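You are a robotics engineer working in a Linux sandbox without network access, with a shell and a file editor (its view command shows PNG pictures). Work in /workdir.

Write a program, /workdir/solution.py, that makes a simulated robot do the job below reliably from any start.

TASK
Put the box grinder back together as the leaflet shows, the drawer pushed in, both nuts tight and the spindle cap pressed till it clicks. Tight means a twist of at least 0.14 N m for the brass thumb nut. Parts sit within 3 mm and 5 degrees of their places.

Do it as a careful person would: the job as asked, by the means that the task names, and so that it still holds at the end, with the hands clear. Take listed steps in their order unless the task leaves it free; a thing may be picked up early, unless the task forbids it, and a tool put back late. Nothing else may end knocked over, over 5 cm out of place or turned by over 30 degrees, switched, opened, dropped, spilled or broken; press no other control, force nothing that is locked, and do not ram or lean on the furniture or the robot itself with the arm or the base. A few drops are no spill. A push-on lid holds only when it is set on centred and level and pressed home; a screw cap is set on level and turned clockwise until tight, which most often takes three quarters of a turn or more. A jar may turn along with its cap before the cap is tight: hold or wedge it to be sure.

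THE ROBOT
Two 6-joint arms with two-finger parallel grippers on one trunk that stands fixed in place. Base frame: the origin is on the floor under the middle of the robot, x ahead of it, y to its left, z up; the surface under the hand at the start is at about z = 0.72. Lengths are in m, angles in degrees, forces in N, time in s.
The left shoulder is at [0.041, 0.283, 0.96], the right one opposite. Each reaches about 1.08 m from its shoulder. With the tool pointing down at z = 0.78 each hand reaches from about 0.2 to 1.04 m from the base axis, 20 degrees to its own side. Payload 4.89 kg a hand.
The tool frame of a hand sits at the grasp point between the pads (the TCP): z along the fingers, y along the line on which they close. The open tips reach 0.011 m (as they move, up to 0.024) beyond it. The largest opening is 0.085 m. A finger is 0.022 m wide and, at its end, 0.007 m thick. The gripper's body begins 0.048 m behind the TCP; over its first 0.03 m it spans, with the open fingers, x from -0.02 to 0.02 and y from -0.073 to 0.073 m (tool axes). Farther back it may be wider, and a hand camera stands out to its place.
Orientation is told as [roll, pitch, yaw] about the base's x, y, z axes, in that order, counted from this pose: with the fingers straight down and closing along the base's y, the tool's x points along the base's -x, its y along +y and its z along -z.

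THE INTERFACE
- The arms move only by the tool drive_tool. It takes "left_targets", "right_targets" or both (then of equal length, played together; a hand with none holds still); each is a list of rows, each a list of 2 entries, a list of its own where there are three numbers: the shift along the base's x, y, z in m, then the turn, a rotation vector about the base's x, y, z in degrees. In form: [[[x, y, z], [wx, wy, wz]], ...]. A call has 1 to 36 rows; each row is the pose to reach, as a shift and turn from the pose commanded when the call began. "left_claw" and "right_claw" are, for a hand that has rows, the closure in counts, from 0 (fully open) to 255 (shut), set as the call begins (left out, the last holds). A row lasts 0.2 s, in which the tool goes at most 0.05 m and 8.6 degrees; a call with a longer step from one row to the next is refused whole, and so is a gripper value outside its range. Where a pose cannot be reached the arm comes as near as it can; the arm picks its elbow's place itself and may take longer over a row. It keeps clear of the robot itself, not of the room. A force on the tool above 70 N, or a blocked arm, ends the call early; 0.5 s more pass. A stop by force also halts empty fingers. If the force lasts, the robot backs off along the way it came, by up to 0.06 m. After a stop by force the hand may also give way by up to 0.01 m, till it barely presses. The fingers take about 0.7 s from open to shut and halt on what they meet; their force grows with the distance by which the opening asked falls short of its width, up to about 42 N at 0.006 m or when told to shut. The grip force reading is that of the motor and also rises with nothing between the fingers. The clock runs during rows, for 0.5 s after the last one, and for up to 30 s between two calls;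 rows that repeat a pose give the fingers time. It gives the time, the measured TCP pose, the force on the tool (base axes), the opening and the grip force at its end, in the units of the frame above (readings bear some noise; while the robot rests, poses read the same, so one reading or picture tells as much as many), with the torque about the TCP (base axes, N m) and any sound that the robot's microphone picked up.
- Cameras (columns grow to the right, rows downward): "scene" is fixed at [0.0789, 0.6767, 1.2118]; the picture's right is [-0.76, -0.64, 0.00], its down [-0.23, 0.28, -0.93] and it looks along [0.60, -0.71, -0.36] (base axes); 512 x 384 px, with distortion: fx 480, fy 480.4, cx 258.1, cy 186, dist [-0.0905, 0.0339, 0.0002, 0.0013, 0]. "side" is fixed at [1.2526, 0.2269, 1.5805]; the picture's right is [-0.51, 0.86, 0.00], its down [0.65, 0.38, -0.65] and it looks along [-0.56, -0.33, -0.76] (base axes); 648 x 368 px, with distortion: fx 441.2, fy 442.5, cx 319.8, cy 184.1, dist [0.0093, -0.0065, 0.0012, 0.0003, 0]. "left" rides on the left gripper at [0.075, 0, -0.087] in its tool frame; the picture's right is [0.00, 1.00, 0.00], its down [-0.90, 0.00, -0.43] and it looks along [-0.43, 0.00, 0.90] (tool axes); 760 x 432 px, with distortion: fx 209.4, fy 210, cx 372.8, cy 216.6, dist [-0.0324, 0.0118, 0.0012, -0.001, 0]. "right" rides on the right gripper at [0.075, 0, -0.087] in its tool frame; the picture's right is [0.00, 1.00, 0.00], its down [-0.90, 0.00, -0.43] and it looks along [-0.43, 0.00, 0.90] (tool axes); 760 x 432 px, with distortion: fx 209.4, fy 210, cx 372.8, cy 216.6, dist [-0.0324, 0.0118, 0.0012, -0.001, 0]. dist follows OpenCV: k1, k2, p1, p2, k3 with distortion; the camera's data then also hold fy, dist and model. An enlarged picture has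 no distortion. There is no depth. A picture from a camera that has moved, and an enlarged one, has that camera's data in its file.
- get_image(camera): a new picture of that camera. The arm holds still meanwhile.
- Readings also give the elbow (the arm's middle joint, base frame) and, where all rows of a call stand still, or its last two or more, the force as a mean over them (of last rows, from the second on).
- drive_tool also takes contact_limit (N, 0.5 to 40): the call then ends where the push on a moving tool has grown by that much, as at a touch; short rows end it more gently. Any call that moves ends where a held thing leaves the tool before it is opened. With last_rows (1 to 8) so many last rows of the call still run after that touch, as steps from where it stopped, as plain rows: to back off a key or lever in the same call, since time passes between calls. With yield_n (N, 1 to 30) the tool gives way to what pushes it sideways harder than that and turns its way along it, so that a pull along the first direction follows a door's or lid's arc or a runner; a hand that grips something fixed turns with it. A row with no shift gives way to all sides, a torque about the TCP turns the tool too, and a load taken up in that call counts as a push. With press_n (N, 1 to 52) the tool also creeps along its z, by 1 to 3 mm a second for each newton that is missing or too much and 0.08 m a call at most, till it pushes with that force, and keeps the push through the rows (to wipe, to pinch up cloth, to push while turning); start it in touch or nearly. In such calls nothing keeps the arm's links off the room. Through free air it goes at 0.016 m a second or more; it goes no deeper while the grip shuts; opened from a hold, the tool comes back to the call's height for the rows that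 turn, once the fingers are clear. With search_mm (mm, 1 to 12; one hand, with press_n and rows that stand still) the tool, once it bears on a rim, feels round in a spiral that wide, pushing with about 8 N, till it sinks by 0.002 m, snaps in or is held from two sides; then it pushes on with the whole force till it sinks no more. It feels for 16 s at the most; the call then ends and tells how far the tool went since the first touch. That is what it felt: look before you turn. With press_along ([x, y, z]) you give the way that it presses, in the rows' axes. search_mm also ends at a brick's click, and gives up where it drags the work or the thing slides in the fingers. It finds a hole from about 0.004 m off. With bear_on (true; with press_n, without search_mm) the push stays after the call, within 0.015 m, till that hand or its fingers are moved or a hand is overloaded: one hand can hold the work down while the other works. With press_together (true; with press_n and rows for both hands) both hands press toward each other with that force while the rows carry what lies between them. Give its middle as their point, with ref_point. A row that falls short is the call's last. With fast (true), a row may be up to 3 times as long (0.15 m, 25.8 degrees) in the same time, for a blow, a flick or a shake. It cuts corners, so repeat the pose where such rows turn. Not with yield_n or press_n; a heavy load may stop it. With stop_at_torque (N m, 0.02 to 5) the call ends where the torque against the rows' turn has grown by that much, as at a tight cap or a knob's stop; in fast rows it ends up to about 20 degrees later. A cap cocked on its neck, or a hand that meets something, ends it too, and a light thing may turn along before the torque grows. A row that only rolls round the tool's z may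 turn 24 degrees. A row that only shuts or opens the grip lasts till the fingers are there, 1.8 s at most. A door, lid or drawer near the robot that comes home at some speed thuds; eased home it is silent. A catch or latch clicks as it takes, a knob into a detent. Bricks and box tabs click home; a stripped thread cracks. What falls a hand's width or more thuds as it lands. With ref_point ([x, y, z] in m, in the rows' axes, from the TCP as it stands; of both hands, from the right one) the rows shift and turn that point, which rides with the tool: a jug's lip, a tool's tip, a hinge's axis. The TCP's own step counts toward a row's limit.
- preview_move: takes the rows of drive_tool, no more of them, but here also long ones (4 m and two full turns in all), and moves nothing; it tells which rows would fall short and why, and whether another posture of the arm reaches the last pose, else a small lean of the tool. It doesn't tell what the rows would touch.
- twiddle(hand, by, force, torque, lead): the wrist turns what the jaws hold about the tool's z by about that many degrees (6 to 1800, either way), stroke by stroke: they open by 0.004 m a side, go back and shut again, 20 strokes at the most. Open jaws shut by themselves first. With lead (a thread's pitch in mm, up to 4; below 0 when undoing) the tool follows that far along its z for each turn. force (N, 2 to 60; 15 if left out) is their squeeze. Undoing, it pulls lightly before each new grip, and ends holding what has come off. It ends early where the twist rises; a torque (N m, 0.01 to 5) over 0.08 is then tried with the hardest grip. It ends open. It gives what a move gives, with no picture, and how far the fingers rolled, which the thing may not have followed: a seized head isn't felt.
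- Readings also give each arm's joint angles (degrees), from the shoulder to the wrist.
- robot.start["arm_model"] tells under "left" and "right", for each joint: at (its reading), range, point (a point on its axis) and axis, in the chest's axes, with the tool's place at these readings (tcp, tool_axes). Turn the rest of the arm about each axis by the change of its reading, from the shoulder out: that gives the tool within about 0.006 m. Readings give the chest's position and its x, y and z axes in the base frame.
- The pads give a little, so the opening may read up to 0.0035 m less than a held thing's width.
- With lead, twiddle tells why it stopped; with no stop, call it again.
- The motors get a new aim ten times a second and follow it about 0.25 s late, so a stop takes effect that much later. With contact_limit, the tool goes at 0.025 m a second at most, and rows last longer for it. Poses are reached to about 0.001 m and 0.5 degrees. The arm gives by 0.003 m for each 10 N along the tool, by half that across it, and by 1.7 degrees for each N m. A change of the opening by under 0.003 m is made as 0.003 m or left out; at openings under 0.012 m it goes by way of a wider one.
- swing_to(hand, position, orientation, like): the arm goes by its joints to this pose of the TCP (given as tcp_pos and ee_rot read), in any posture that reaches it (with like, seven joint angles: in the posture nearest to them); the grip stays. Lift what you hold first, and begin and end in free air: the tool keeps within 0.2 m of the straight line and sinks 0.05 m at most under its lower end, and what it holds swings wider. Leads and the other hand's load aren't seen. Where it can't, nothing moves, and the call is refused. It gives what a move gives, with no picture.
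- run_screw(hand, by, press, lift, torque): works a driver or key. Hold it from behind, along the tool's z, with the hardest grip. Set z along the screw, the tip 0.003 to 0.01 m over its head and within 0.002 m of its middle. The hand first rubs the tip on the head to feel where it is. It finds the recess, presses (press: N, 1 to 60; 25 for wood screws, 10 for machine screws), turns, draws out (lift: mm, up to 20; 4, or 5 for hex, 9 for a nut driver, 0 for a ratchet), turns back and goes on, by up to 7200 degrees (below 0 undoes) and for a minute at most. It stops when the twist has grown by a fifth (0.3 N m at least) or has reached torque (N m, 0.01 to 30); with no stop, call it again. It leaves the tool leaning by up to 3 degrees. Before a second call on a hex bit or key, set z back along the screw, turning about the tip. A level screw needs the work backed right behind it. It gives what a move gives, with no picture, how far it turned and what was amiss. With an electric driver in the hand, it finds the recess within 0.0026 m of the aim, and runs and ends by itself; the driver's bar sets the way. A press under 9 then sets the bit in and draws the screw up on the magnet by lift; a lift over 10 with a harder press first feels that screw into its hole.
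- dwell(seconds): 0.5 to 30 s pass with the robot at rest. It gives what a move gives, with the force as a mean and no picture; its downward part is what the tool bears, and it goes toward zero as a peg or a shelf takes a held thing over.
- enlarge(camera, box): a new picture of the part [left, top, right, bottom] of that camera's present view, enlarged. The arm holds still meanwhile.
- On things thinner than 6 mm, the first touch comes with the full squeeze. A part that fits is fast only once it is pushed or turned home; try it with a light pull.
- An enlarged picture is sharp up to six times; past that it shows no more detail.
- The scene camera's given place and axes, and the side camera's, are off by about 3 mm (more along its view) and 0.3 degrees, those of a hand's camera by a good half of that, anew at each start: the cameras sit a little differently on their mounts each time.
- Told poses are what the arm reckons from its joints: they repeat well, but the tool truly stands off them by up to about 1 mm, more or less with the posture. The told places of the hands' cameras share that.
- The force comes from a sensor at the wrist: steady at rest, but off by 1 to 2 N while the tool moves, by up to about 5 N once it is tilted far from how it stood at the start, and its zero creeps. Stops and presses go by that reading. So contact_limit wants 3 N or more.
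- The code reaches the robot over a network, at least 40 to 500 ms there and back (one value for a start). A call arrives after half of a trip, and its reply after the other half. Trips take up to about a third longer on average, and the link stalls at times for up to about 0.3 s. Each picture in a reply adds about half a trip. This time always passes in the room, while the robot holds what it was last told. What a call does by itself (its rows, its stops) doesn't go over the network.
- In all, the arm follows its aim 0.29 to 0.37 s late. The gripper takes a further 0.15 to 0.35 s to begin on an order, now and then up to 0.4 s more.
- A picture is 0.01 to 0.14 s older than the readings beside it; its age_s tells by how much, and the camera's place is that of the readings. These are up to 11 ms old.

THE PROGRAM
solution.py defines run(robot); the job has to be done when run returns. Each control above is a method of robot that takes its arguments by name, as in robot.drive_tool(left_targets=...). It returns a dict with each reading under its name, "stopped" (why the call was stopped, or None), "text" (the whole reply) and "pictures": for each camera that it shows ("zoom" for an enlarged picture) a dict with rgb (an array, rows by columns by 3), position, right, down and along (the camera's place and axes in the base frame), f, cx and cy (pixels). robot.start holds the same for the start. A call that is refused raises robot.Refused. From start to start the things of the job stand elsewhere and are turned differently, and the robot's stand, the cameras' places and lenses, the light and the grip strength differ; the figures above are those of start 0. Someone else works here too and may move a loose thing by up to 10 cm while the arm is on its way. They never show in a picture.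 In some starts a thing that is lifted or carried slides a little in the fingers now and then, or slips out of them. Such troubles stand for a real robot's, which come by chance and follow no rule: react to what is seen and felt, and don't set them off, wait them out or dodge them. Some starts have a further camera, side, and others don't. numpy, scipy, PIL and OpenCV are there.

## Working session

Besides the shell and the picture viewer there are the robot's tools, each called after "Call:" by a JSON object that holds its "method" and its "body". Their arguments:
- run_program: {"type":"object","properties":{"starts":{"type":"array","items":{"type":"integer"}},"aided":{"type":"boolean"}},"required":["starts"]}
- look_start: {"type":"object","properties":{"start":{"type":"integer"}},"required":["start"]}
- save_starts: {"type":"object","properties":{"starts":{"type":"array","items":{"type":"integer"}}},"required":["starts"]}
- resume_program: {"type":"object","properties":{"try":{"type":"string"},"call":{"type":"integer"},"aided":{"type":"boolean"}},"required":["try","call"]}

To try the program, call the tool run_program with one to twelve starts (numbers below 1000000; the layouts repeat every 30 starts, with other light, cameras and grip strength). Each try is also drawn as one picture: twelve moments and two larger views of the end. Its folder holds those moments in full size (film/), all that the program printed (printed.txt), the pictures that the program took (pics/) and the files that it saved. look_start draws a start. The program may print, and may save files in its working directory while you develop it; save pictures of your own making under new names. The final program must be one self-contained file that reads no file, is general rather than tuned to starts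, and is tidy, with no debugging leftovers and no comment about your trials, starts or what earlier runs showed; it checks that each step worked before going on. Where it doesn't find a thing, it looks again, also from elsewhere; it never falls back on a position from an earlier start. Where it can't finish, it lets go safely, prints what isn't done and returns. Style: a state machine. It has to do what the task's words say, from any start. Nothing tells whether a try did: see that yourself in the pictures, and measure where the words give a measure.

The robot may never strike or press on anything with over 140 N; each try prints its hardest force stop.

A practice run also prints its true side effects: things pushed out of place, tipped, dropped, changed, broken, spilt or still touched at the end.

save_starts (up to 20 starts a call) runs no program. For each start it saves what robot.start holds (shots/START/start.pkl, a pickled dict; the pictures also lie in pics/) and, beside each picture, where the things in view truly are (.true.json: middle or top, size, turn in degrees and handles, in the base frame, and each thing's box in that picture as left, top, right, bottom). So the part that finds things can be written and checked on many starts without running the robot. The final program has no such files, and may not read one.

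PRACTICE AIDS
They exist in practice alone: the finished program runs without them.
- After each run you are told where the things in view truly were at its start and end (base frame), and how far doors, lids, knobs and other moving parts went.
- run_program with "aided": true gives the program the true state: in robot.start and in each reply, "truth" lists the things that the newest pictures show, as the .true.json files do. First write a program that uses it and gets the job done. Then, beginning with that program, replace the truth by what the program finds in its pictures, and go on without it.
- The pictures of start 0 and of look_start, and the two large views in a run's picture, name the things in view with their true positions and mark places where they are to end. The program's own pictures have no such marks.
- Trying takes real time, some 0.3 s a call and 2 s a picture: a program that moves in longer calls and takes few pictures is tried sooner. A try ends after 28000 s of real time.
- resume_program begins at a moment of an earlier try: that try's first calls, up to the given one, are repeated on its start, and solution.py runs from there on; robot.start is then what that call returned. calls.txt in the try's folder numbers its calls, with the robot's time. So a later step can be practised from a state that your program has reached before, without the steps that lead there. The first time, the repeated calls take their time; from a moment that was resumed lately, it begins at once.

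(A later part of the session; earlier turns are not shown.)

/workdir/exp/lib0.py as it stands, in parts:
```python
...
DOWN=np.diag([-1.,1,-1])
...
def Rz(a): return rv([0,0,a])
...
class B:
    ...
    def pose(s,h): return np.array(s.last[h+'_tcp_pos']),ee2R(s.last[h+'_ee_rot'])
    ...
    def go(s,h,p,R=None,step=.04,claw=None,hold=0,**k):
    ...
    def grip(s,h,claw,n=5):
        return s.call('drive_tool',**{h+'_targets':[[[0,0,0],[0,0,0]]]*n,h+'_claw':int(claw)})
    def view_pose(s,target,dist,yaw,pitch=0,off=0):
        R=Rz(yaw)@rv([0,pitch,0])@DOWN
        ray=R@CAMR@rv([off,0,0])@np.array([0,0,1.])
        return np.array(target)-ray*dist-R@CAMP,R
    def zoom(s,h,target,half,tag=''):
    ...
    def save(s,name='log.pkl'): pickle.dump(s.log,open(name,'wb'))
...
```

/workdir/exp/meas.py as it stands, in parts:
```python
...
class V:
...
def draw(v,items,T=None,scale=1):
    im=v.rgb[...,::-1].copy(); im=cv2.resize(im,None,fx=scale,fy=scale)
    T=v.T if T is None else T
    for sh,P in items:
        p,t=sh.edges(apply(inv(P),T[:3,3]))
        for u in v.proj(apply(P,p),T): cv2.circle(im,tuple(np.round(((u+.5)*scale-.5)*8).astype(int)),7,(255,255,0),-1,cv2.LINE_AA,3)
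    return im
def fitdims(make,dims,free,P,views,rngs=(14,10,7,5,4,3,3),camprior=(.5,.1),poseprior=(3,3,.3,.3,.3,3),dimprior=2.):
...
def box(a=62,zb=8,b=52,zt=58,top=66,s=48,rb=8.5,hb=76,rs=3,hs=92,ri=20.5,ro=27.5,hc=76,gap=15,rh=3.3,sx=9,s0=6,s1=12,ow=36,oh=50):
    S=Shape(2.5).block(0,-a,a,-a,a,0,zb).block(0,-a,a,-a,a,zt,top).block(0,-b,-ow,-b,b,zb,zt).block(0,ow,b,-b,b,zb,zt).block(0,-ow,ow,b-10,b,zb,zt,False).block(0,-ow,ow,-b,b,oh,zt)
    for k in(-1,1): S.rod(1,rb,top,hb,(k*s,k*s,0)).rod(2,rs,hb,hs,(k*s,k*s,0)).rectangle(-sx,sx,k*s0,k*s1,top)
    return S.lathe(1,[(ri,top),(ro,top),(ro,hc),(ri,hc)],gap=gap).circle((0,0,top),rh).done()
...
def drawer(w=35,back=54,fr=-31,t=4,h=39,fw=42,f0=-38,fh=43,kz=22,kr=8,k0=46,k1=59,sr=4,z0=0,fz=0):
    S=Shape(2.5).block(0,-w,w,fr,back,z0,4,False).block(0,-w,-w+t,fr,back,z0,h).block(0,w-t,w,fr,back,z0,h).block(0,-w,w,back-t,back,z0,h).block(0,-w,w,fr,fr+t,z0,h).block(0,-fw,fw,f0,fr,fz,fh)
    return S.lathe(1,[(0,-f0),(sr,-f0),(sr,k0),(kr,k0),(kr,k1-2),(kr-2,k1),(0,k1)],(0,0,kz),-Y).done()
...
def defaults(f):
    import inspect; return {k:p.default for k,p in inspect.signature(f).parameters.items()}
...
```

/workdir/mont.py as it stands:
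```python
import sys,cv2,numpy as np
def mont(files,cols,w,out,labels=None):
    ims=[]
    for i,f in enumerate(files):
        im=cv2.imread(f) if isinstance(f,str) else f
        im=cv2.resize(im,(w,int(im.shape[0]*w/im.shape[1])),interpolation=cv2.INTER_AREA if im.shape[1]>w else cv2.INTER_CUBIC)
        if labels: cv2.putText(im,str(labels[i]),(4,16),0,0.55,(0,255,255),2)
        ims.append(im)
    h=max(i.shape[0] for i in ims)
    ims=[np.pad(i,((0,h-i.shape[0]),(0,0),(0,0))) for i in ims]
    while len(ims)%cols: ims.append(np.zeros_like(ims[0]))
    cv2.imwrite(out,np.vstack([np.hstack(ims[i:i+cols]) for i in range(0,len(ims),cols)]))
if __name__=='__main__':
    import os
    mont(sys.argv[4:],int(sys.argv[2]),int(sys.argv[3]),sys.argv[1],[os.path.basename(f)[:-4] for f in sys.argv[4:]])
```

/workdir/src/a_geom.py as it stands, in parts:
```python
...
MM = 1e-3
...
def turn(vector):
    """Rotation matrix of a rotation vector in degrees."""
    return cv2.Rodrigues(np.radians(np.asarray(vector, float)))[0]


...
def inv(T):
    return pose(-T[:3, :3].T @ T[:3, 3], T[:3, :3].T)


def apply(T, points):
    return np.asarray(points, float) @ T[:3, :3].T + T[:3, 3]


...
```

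View /workdir/v/a.png

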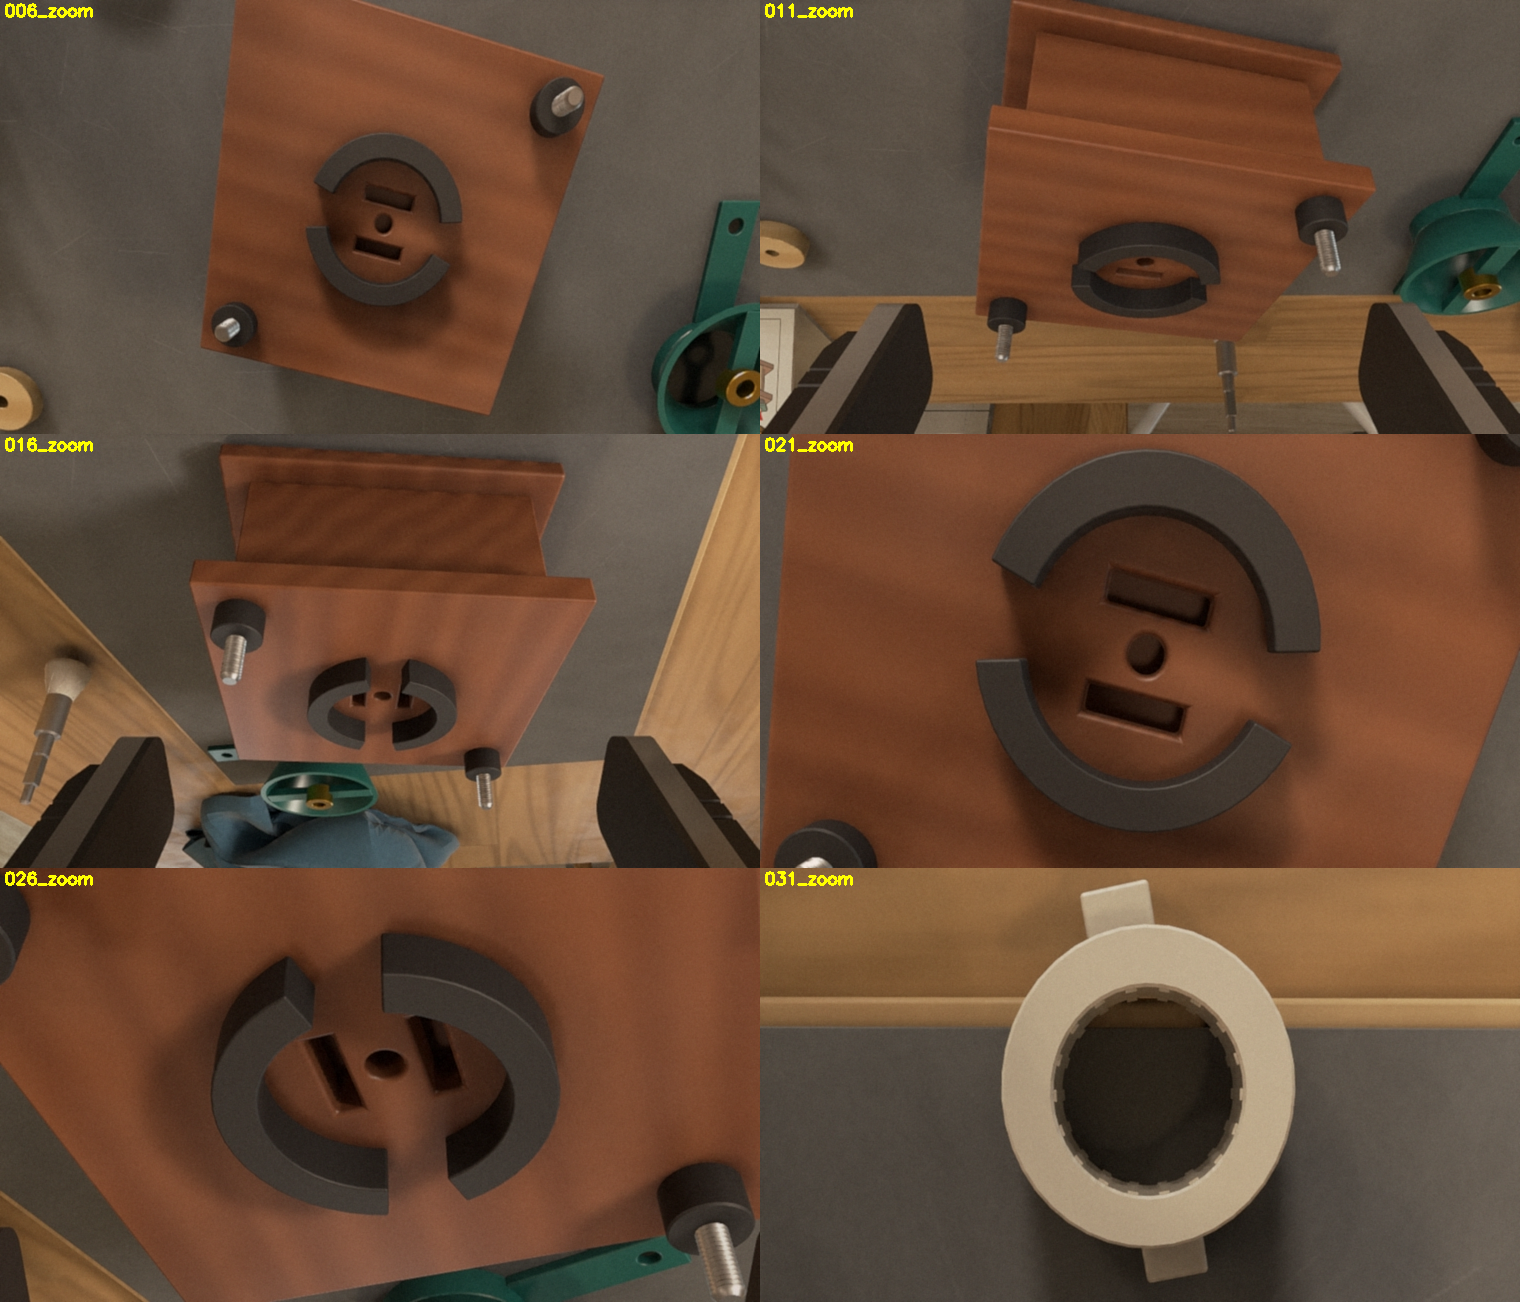

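```bash
cd /workdir; echo $PYTHONPATH; sed -i "1s/.*/import sys,pickle; sys.path[:0]=['src','.']/" exp/meas.py; time python3 exp/meas.py
```

```text
box
 | pose [ 1.07  0.35 -0.4  -0.02 -0.12  0.38]
zb=6.34 b=52.10 zt=56.52 top=65.36 s=48.23 rb=7.86 hb=75.66 rs=3.07 hs=89.63 ri=20.64 ro=27.90 hc=75.40 gap=15.27 rh=3.11 sx=8.53 s0=6.36 s1=11.59 | pose [ 0.11  0.04  0.09  0.03  0.1  -0.08]
ring
 | pose [-0.74 -1.22 -0.58 -0.14  0.11 -0.33]
ri=12.89 ro=20.06 h=19.40 l=26.05 w=4.69 hl=8.85 | pose [-0.04  0.04  0.08  0.06  0.02 -0.07]
drawer
 | pose [ 0.71 -2.72 -0.15 -0.65 -0.   -0.04]
w=34.67 back=53.92 t=1.42 h=39.16? fw=41.36 f0=-38.74 fh=43.62? kz=22.66? kr=7.86 k0=46.57 k1=57.54 sr=3.92 z0=-0.50? fz=-0.75? | pose [-0.07  0.26  0.    0.28 -0.25  0.16]
crank
 | pose [-0.19 -0.38 -0.24 -0.27  0.07  0.05]
a=8.94 hh=13.02 q=2.95 aw=5.94 az=2.29 ae=79.23 kx=71.61 kr=10.98 k0=5.32 k1=27.24 kt=30.24 ktr=7.95 a0=1.98 | pose [ 0.33 -0.11 -0.02  0.11 -0.09  0.02]
nut
 | pose [ 0.61  0.63 -0.15  0.06 -0.02  0.  ]
r=10.90 h=13.40 rh=3.20 rb=6.77? hb=4.07 | pose [ 0.01 -0.01  0.01 -0.02 -0.09  0.  ]
cap
 | pose [ 0.1   0.74 -0.17 -0.02 -0.07  0.  ]
r=8.93 h1=9.25 r2=8.33 h2=12.73 h=16.56 | pose [-0.07 -0.01  0.02 -0.01 -0.04  0.  ]
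hopper
 | pose [ 0.91 -0.6  -0.04 -0.02  0.35 -0.14]
l=78.05 w=8.89 t=2.70 hx=67.79 hr=3.36 r0=24.34 h0=10.00 r1=37.25 h=37.18 ri=34.12 rt=20.24 bw=5.07 bh=36.97 br=8.60 bi=3.99 bt=42.81 | pose [ 0.16 -0.03  0.02 -0.13 -0.12  0.09]
spindle
 | pose [-1.3  -3.33 -0.23 -0.69  0.42 -3.26]
rp=2.50? h0=6.00? rc=12.42 h1=8.53 r2=6.60 h2=27.20 rs=6.51 h3=49.25 rj=3.91 h4=60.91 q=2.85 h5=76.84 rt=2.34 h6=85.98 | pose [-0.07 -0.07 -0.01 -0.08  0.02  1.41]
real	0m4.069s
user	0m6.325s
sys	0m0.139s
```

View /workdir/v/a.png

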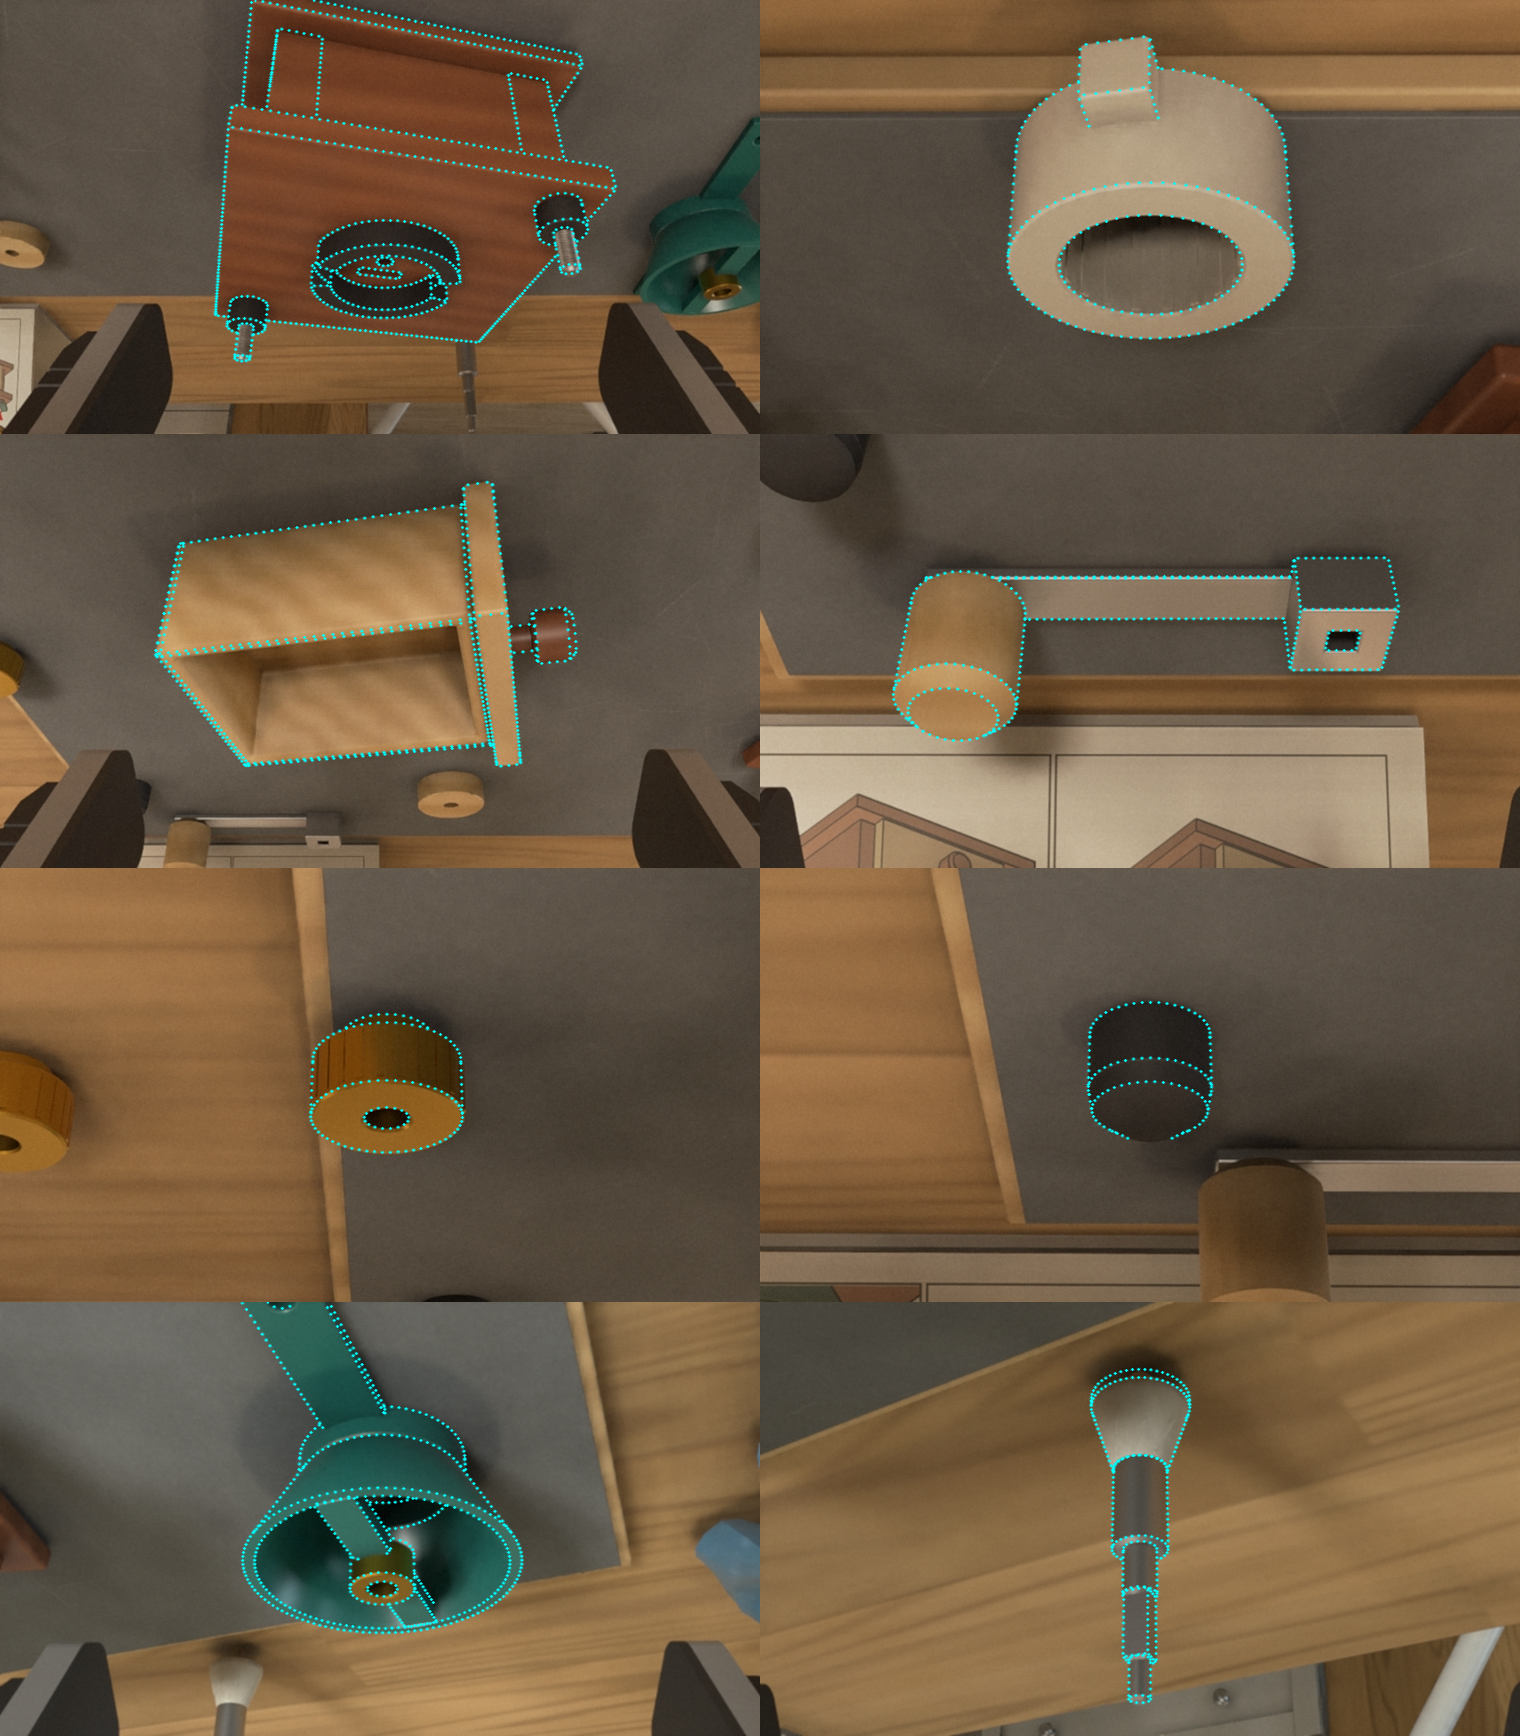

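```bash
cd /workdir; cat > exp/e3.py <<'E'
def claw(w): return int(np.clip(round((0.0852-w)/0.0852*254),0,255))
def tip(w): return .011+np.sqrt(.0575**2-(w/2-.0057)**2)-.044
def run(robot):
    b=B(robot)
    T={t['name']:t for t in robot.start['truth'] if 'centre' in t}
    S=np.array([.58,-.08,.98])
    def lview(c,pitch,off,dist=.22):
        p,R=b.view_pose(c,dist,-90,pitch,off); r=b.go('left',p,R,hold=2)
        if r['stopped']: print('lview',r['stopped'])
    b.go('left',[.58,.35,1.05]); b.go('right',S,DOWN)
    b.go('left',[.58,.3,1.05],Rz(-90)@DOWN)
    lview(S+[0,0,.08],-85,20,.3)
    def gz(tag,c,half):
        z=b.zoom('left',c,half,tag); z['other']=b.pose('right'); z['ow']=b.last['right_gripper_width']
    gz('grip',S+[0,0,.08],.14)
    b.go('right',S,Rz(-90)@DOWN,hold=2); gz('grip',S+[0,0,.08],.14)
    lview(S+[0,0,.02],-85,20,.24)
    for c in (0,130,200,250):
        b.grip('right',c,2); gz('grip',S+[0,0,.02],.055); b.zoom('right',b.pose('right')[0],.07,'own')
    b.grip('right',0,1)
    def pick(name,w,tipz,yaw,off=(0,0,0)):
        c=np.array(T[name]['centre'])+off; R=Rz(yaw)@DOWN
        b.go('right',[c[0],c[1],.9],R,claw=claw(w+.02))
        p=np.array([c[0],c[1],tipz+tip(w)])
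        b.go('right',p+[0,0,.02],R,hold=1); b.go('right',p,R,step=.01,hold=1); r=b.grip('right',255,1)
        print(name,r['right_gripper_width'],r['right_grasp_force'],r['right_force'],r['right_torque'])
        r=b.go('right',[c[0],c[1],.9],hold=3); print('  lifted',r['right_gripper_width'],r['right_force'],r['right_torque'])
        b.zoom('right',b.pose('right')[0]-[0,0,.02],.035,'own '+name)
        return p,R,w
    def put(p,R,w):
        b.go('right',[p[0],p[1],.9],R); b.go('right',p+[0,0,.01],R); b.go('right',p,R,step=.005); b.grip('right',claw(w+.02),1); b.go('right',[p[0],p[1],.9])
    for name,w,tipz,yaw,off,dz,half in [('brass thumb nut',.022,.735,0,(0,0,0),.025,.02),('spindle cap',.018,.735,0,(0,0,0),.025,.02),('burr ring',.04,.739,11,(0,0,0),.025,.03),('grinder crank',.018,.733,0,(0,.037,0),.02,.04)]:
        if 'crank' in name: yaw=90
        if 'nut' in name: T[name]['centre']=[.722,-.368,.736]
        g=pick(name,w,tipz,yaw,off)
        b.go('right',S,Rz(-90)@DOWN if 'crank' not in name else Rz(0)@DOWN,hold=2)
        c=S-[0,0,dz]
        lview(c,-85,20,.2); gz(name,c,half); lview(c,-110,0,.22); gz(name,c,half); lview(c,-85,20,.26)
        put(*g)
    b.go('left',[.5,.35,1.05],Rz(-90)@DOWN)
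    p,R,w=pick2(b,T)
    b.save()
def pick2(b,T):
    c=np.array(T['grinder box']['centre']); R=Rz(76)@DOWN; w=.056
    b.go('right',[c[0],c[1],.9],R,claw=claw(.075)); p=np.array([c[0],c[1],.729+.067+tip(w)])
    b.go('right',p+[0,0,.02],R,hold=1); b.go('right',p,R,step=.01,hold=1); r=b.grip('right',255,1)
    print('box',r['right_gripper_width'],r['right_grasp_force'],r['right_force'],r['right_torque'])
    r=b.go('right',p+[0,0,.03],step=.01,hold=3); print('  lifted',r['right_gripper_width'],r['right_force'],r['right_torque'])
    q=np.array([.52,.05,p[2]-.009]); R=Rz(-90)@DOWN
    b.go('right',q+[0,0,.039],R,step=.01); b.go('right',q,R,step=.005); b.grip('right',0,1); b.go('right',q+[0,0,.1])
    c=np.array([.52,.0,.76]); c[1]=.05
    for yaw,pitch in((0,-30),(30,-35)):
        p,R=b.view_pose(c,.25,yaw,pitch,0); b.go('right',p+[0,0,.06],R); b.go('right',p,R,hold=2); b.zoom('right',c,.07,'box')
    b.go('right',p+[0,0,.1])
    return p,R,w
E
cat exp/lib0.py exp/e3.py > solution.py
```

```text
(no output)
```

Call:
{"method": "run_program", "body": {"starts": [9], "aided": true}}

```text
start 9: the program ran to its end; ended at 191 s after 106 calls; force stops 0; side effects: none; picture: runs/007_start9/film.png
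truly, at the start (base frame, m): grinder box middle [0.755, 0.007, 0.775], turned 76.0 degrees; grounds drawer middle [0.691, -0.228, 0.751], turned -169.0 degrees; burr ring middle [0.628, -0.101, 0.739], turned -169.0 degrees; burr spindle middle [0.942, 0.062, 0.764], turned 81.0 degrees; grinder hopper middle [0.825, 0.175, 0.751], turned 0.0 degrees; grinder crank middle [0.883, -0.297, 0.744], turned -90.0 degrees; brass thumb nut middle [0.747, -0.432, 0.727], turned -48.0 degrees; brass thumb nut middle [0.722, -0.368, 0.736], turned 35.0 degrees; spindle cap middle [0.84, -0.352, 0.737], turned -25.0 degrees; sandwich press switch middle [0.67, -0.809, 0.928], turned to -7.0 degrees (shut -7.0, open 7.0)
truly, at the end (base frame, m): grinder box middle [0.52, 0.049, 0.766], turned -90.0 degrees; grounds drawer middle [0.691, -0.228, 0.751], turned -169.0 degrees; burr ring middle [0.628, -0.102, 0.739], turned -169.0 degrees; burr spindle middle [0.942, 0.062, 0.764], turned 81.0 degrees; grinder hopper middle [0.825, 0.175, 0.751], turned 0.0 degrees; grinder crank middle [0.883, -0.298, 0.744], turned -90.0 degrees; brass thumb nut middle [0.747, -0.432, 0.727], turned -48.0 degrees; brass thumb nut middle [0.722, -0.368, 0.736], turned 36.0 degrees; spindle cap middle [0.84, -0.352, 0.737], turned -25.0 degrees; grey work board middle [0.765, -0.07, 0.73], turned -90.0 degrees
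truly, parts that move: sandwich press switch turns from -7 (shut) to 7 (open) degrees: -7 at the start, -7 to -7 on the way, -7 at the end
brass thumb nut 0.0219 38.0 [-0.5, 0.4, 0.2] [-0.03, -0.06, 0.01]
  lifted 0.0219 [-0.4, -0.3, -0.5] [0.03, -0.04, 0.0]
spindle cap 0.018 37.7 [-0.1, -0.5, 0.6] [0.05, -0.03, 0.01]
  lifted 0.018 [-0.5, 0.0, -0.5] [0.0, -0.07, -0.02]
burr ring 0.0399 37.1 [-0.2, -0.3, 0.3] [0.03, -0.03, 0.01]
  lifted 0.0399 [-0.4, 0.0, -0.1] [0.0, -0.07, -0.01]
grinder crank 0.018 38.0 [-0.9, 0.3, 0.8] [-0.04, -0.11, 0.0]
  lifted 0.018 [-0.2, -0.5, -1.4] [0.1, -0.04, 0.0]
box 0.0541 38.2 [-2.0, -0.6, 5.4] [0.05, 0.36, 0.18]
  lifted 0.0541 [-1.2, -0.5, -9.3] [0.05, -0.21, -0.01]
```

```bash
cd /workdir; d=$(ls -d runs/*_start9 | tail -1); f=($d/pics/*_zoom.png); echo ${#f[@]}; python3 mont.py v/a.png 2 760 ${f[@]:0:4} ${f[@]:6:2}; python3 mont.py v/b.png 3 560 ${f[@]:10:14}
```

```text
24
```

View /workdir/v/a.png

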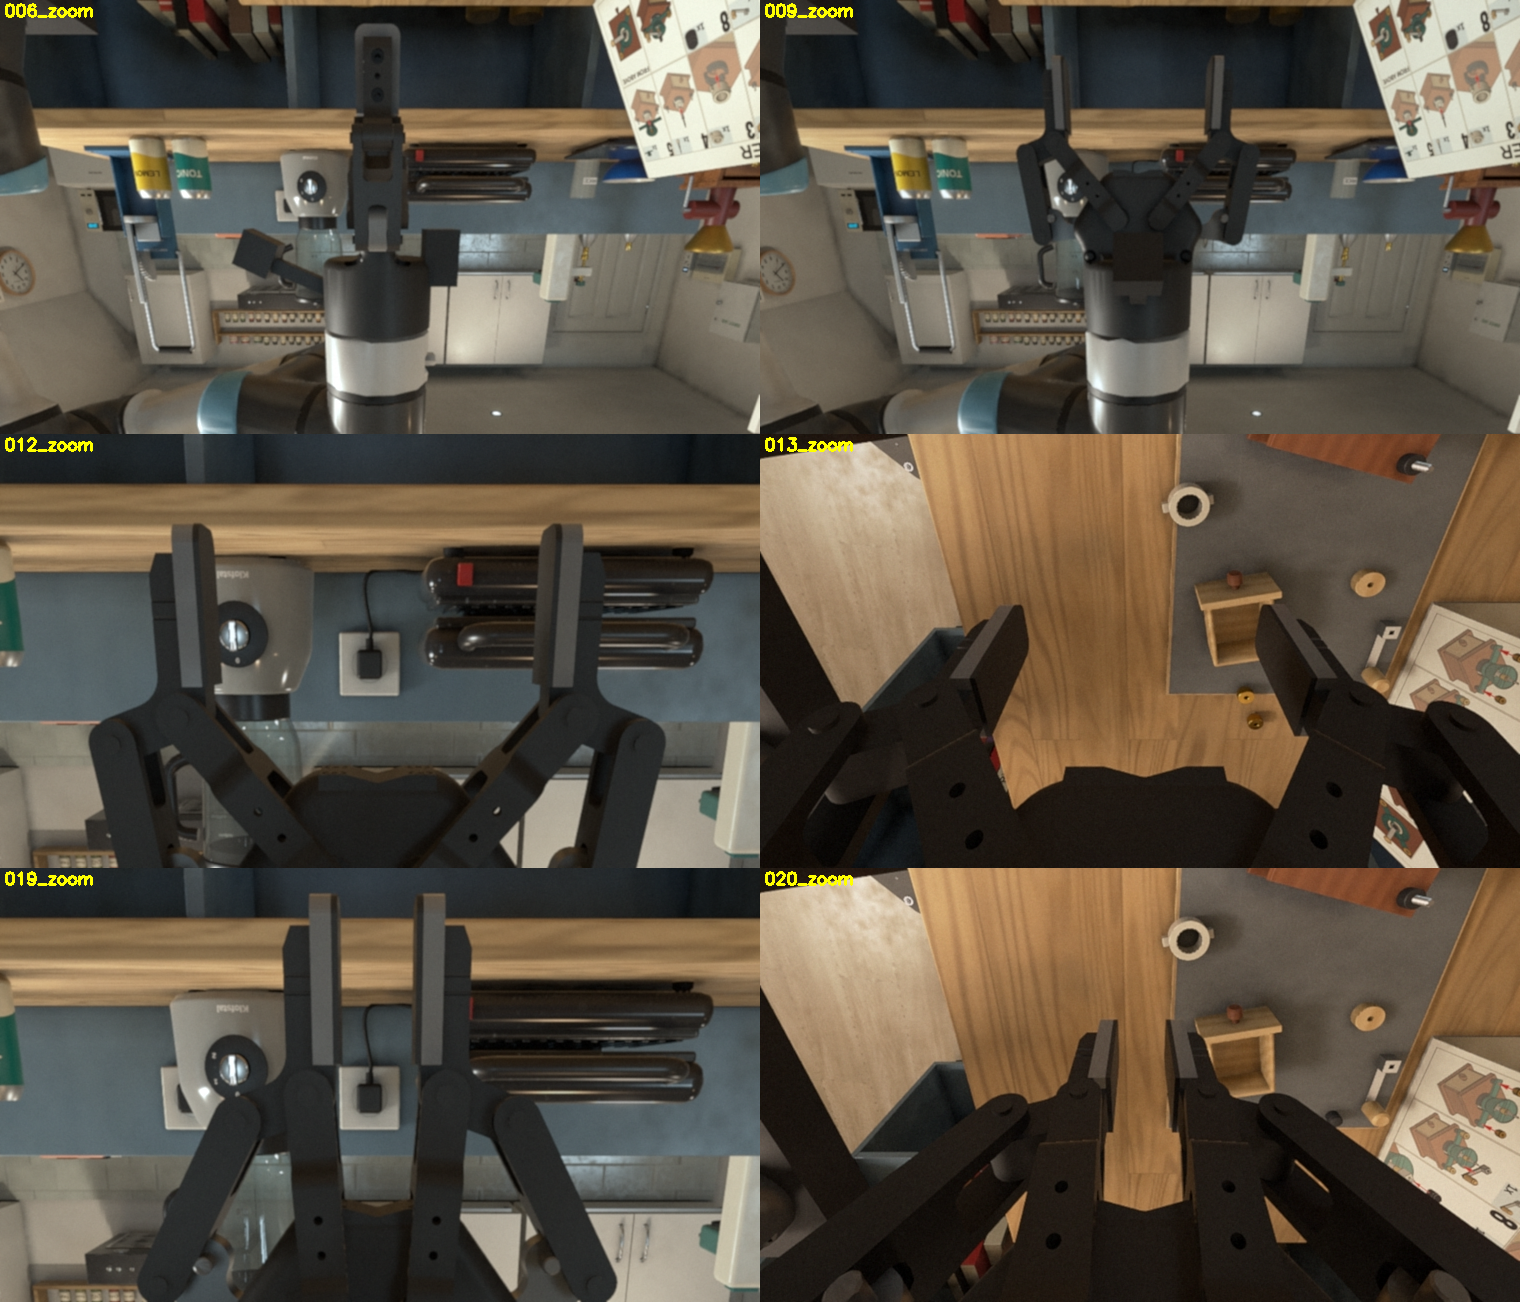

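View /workdir/v/b.png

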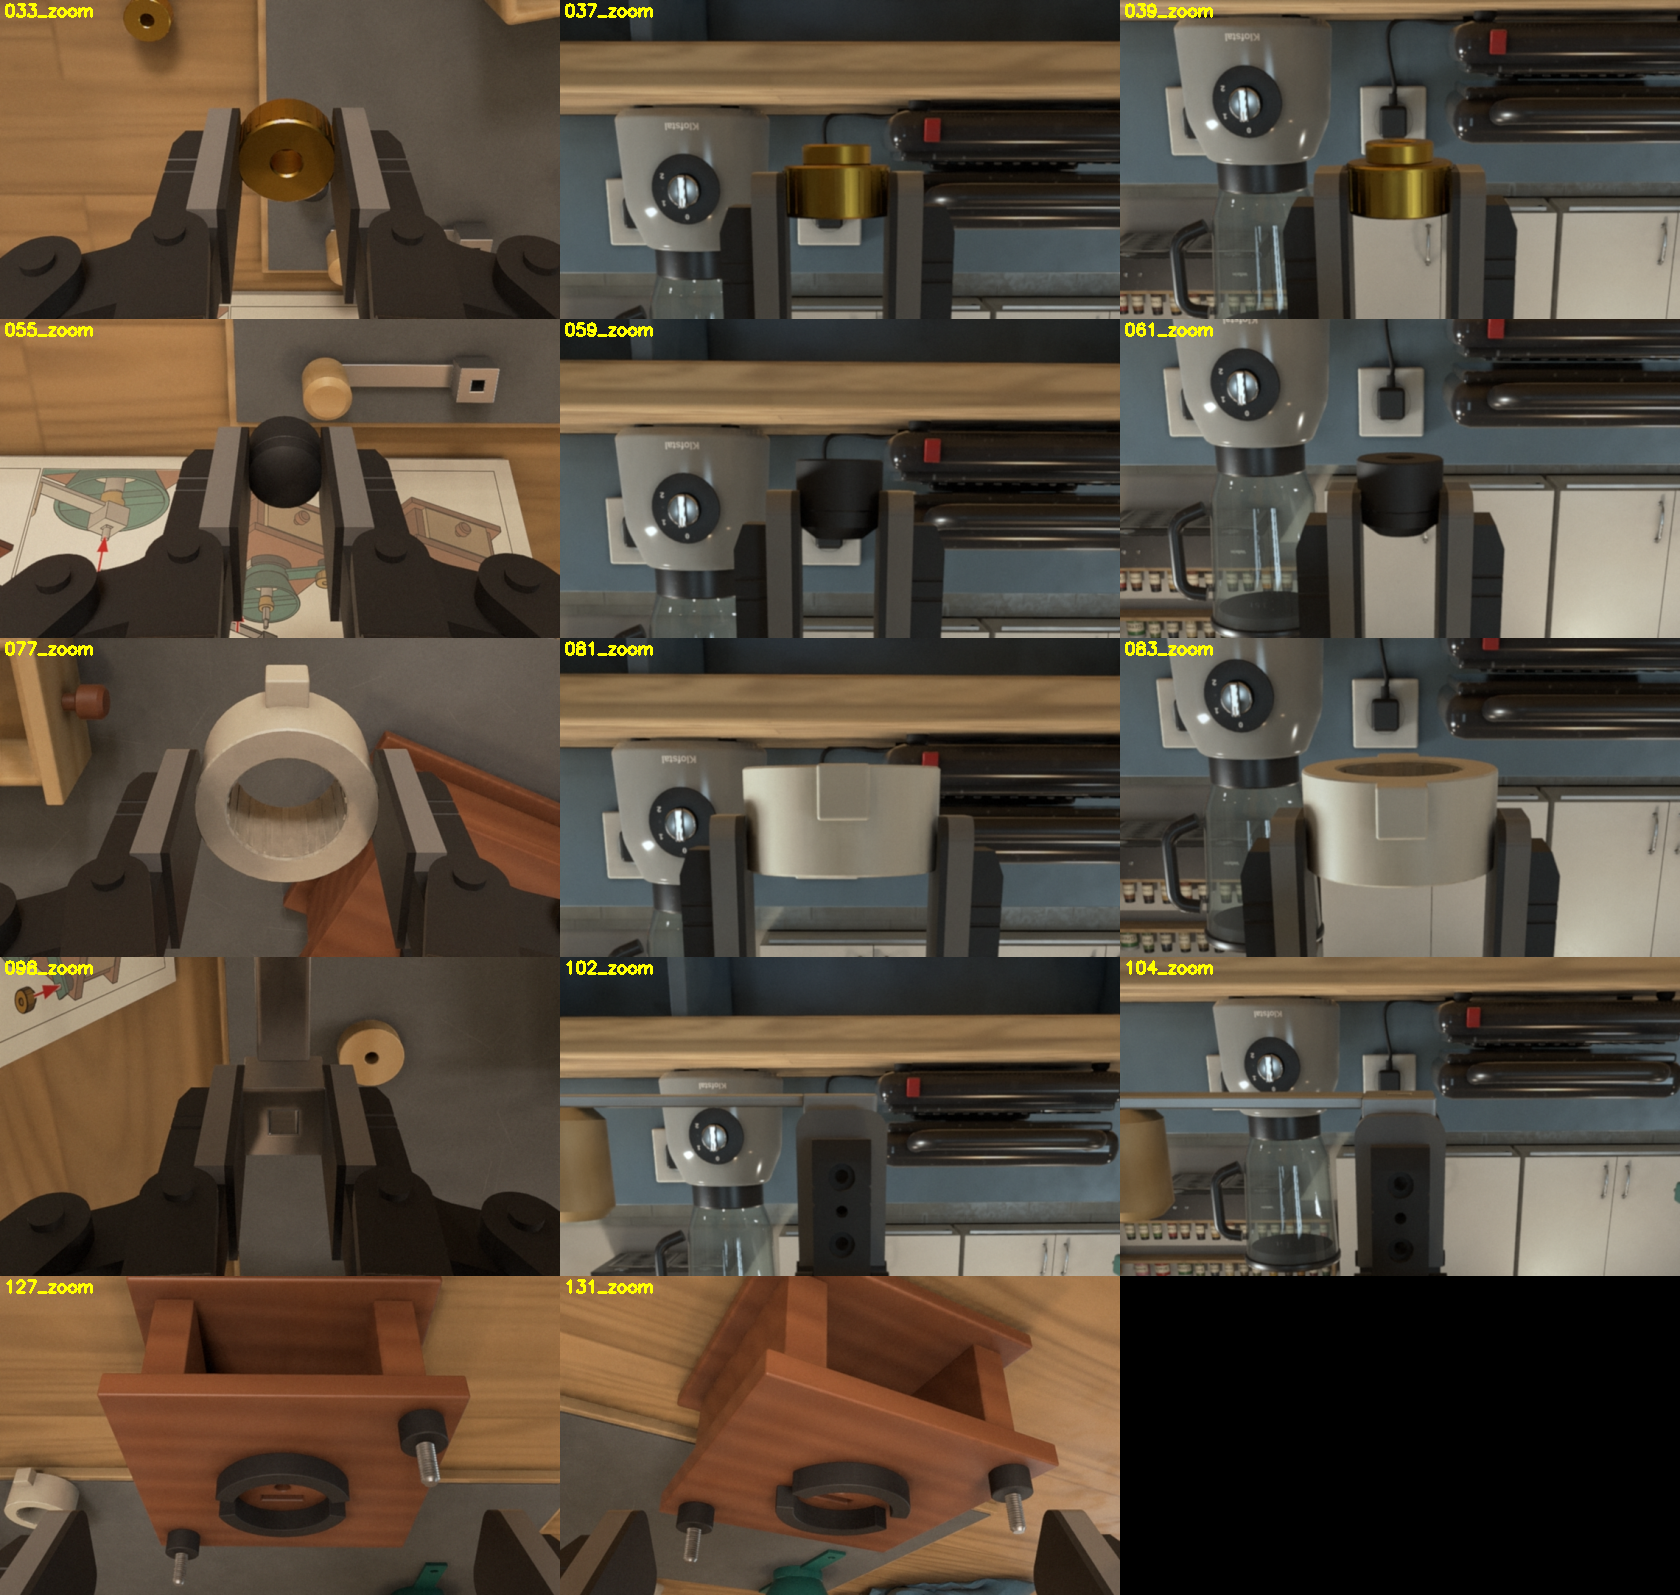

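```bash
cd /workdir; cat > exp/m2.py <<'E'
import sys; sys.path[:0]=['exp']
from meas import *
L=pickle.load(open('runs/007_start9/log.pkl','rb'))
def tool(i,u,v,axis,val,own=False):
    z=L[i]; p,R=(z['tcp'],z['R']) if own else z['other']; T=inv(pose(p,R))
    d=T[:3,:3]@(z['right']*(u-z['cx'])/z['f']+z['down']*(v-z['cy'])/z['f']+z['along']); o=apply(T,z['position'])
    return np.round((o+d*(val*MM-o[axis])/d[axis])*1000,1)
print('side',[tool(0,u,v,1,0).tolist() for u,v in[(233,262),(248,229),(290,242),(265,278),(322,270),(322,291),(424,230),(460,230),(458,287),(324,300),(430,300),(326,395),(326,340),(378,172)]])
print('fing',[tool(0,u,v,1,y).tolist() for u,v,y in[(355,25,46),(400,25,46),(349,130,60),(405,130,60),(347,200,25),(408,200,25)]])
print('front',[tool(1,u,v,0,x).tolist() for u,v,x in[(258,150,13),(272,240,13),(497,150,13),(315,225,20),(440,225,20),(355,172,10),(353,234,-50),(403,234,-50),(355,300,-50)]])
for i in(2,4,6,8):
    print(L[i]['ow'])
print('open',[tool(2,u,v,0,x).tolist() for u,v,x in[(172,90,11),(194,90,11),(198,90,11),(182,251,11),(156,120,7),(150,140,7),(157,250,7),(90,305,13),(115,285,13),(181,285,13),(110,430,13),(340,335,10)]])
print('18',[tool(6,u,v,0,x).tolist() for u,v,x in[(308,27,11),(330,27,11),(335,27,11),(422,27,11),(445,27,11),(311,197,11),(290,58,7),(284,80,7),(285,200,7),(220,240,13),(240,228,13),(138,410,13),(378,335,10)]])
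for i,name,pts in[(11,'nut',[(804,145),(870,145),(804,165),(786,168),(888,168),(788,216),(750,173)]),(14,'cap',[(797,461),(882,461),(800,514),(803,527),(840,539),(767,491)]),(17,'ring',[(743,768),(940,768),(747,872),(710,818)])]:
    s=760/560; r=(i-10)//3
    print(name,[tool(i,(u-560)*s,(v-319*r)*s,0,0).tolist()[1:] for u,v in pts])
vs=[V(L[22]),V(L[23])]; d=defaults(box); d.update(zb=6.5,zt=56.5,top=65.5,s=48.2,rb=8,hb=75.5,hs=90,ri=20.6,ro=28,hc=75.5,oh=56)
_,P,C=fitdims(box,d,[],pose((.52,.049,.72),turn(-90*Z)),vs,(30,20,12,8),camprior=(1,.15))
for v,c in zip(vs,C): v.T=c
d,P,C=fitdims(box,d,[k for k in d if k not in('a','oh')],P,vs)
from mont import mont
mont([draw(v,[(box(**d),P)],c) for v,c in zip(vs,C)],2,760,'v/a.png')
L=pickle.load(open('runs/006_start9/log.pkl','rb'))
vs=[V(L[i]) for i in (8,9,10)]; d=defaults(drawer); d.update(t=4.5,w=35,fw=41.5,f0=-39,fh=44)
_,P,C=fitdims(drawer,d,[],pose((.691,-.228,.729),turn(-169*Z)),vs,(30,20,12,8),camprior=(1,.15))
for v,c in zip(vs,C): v.T=c
d,P,C=fitdims(drawer,d,[k for k in d if k not in('back',)],P,vs,rngs=(7,5,4,3))
mont([cv2.imread('v/a.png')]+[np.hstack([draw(v,[(drawer(**d),P)],c) for v,c in zip(vs[::2],C[::2])])],1,1520,'v/a.png')
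E
python3 exp/m2.py
```

```text
side [[99.3, 0.0, -106.0], [86.8, 0.0, -84.7], [59.4, 0.0, -92.8], [78.4, 0.0, -116.6], [38.7, 0.0, -111.0], [39.4, 0.0, -125.3], [-30.2, 0.0, -84.8], [-54.1, 0.0, -84.7], [-55.3, 0.0, -122.1], [38.2, 0.0, -131.6], [-36.3, 0.0, -131.2], [39.7, 0.0, -204.0], [38.0, 0.0, -160.6], [0.5, 0.0, -50.2]]
fing [[11.5, 46.0, 9.9], [-10.3, 46.0, 9.9], [14.5, 60.0, -37.1], [-13.1, 60.0, -37.0], [18.7, 25.0, -67.6], [-17.6, 25.0, -67.5]]
front [[13.0, -72.5, -39.5], [13.0, -68.5, -90.8], [13.0, 70.5, -39.3], [20.0, -39.5, -81.6], [20.0, 37.7, -81.4], [10.0, -14.8, -51.0], [-50.0, -20.4, -88.9], [-50.0, 18.5, -88.8], [-50.0, -19.7, -140.1]]
0.0852
0.0417
0.0184
0.0012
open [[11.0, -48.7, 8.7], [11.0, -43.5, 8.7], [11.0, -42.6, 8.7], [11.0, -49.1, -27.2], [7.0, -53.9, 2.7], [7.0, -55.8, -1.7], [7.0, -56.3, -27.1], [13.0, -72.9, -40.1], [13.0, -66.0, -35.2], [13.0, -49.5, -35.2], [13.0, -71.2, -72.2], [10.0, -10.0, -47.8]]
18 [[11.0, -16.4, 21.7], [11.0, -11.3, 21.7], [11.0, -10.2, 21.7], [11.0, 9.8, 21.7], [11.0, 15.0, 21.7], [11.0, -16.6, -14.6], [7.0, -21.1, 16.0], [7.0, -22.7, 11.3], [7.0, -23.4, -15.2], [13.0, -39.1, -24.5], [13.0, -34.0, -21.7], [13.0, -63.3, -66.9], [10.0, -0.2, -47.7]]
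nut [[-6.6, 28.4], [6.7, 28.3], [-6.7, 24.6], [-10.3, 24.0], [10.4, 24.0], [-10.1, 14.7], [-17.7, 23.1]]
cap [[-8.8, 29.2], [8.4, 29.3], [-8.3, 19.0], [-7.7, 16.4], [0.0, 14.1], [-15.0, 23.4]]
ring [[-20.2, 30.8], [19.3, 31.0], [-20.0, 10.7], [-27.2, 21.3]]
 | pose [-1.64  1.09 -0.12  0.04 -0.11 -0.11]
zb=6.48 b=52.08 zt=55.81 top=65.63 s=48.39 rb=7.93 hb=75.38 rs=2.97 hs=89.62 ri=20.60 ro=28.09 hc=75.40 gap=15.44? rh=2.99? sx=9.06? s0=6.02? s1=12.19? ow=36.28 | pose [-0.11  0.36 -0.04 -0.13  0.02  0.02]
 | pose [ 0.14  0.43 -0.35 -0.28  0.24 -0.05]
w=35.07 fr=-31.28 t=4.48 h=38.59? fw=41.47 f0=-39.13 fh=44.20? kz=23.16? kr=7.84 k0=45.80 k1=58.11 sr=3.96 z0=-0.05? fz=-0.28? | pose [-0.17  0.15  0.01  0.13 -0.09  0.11]
```

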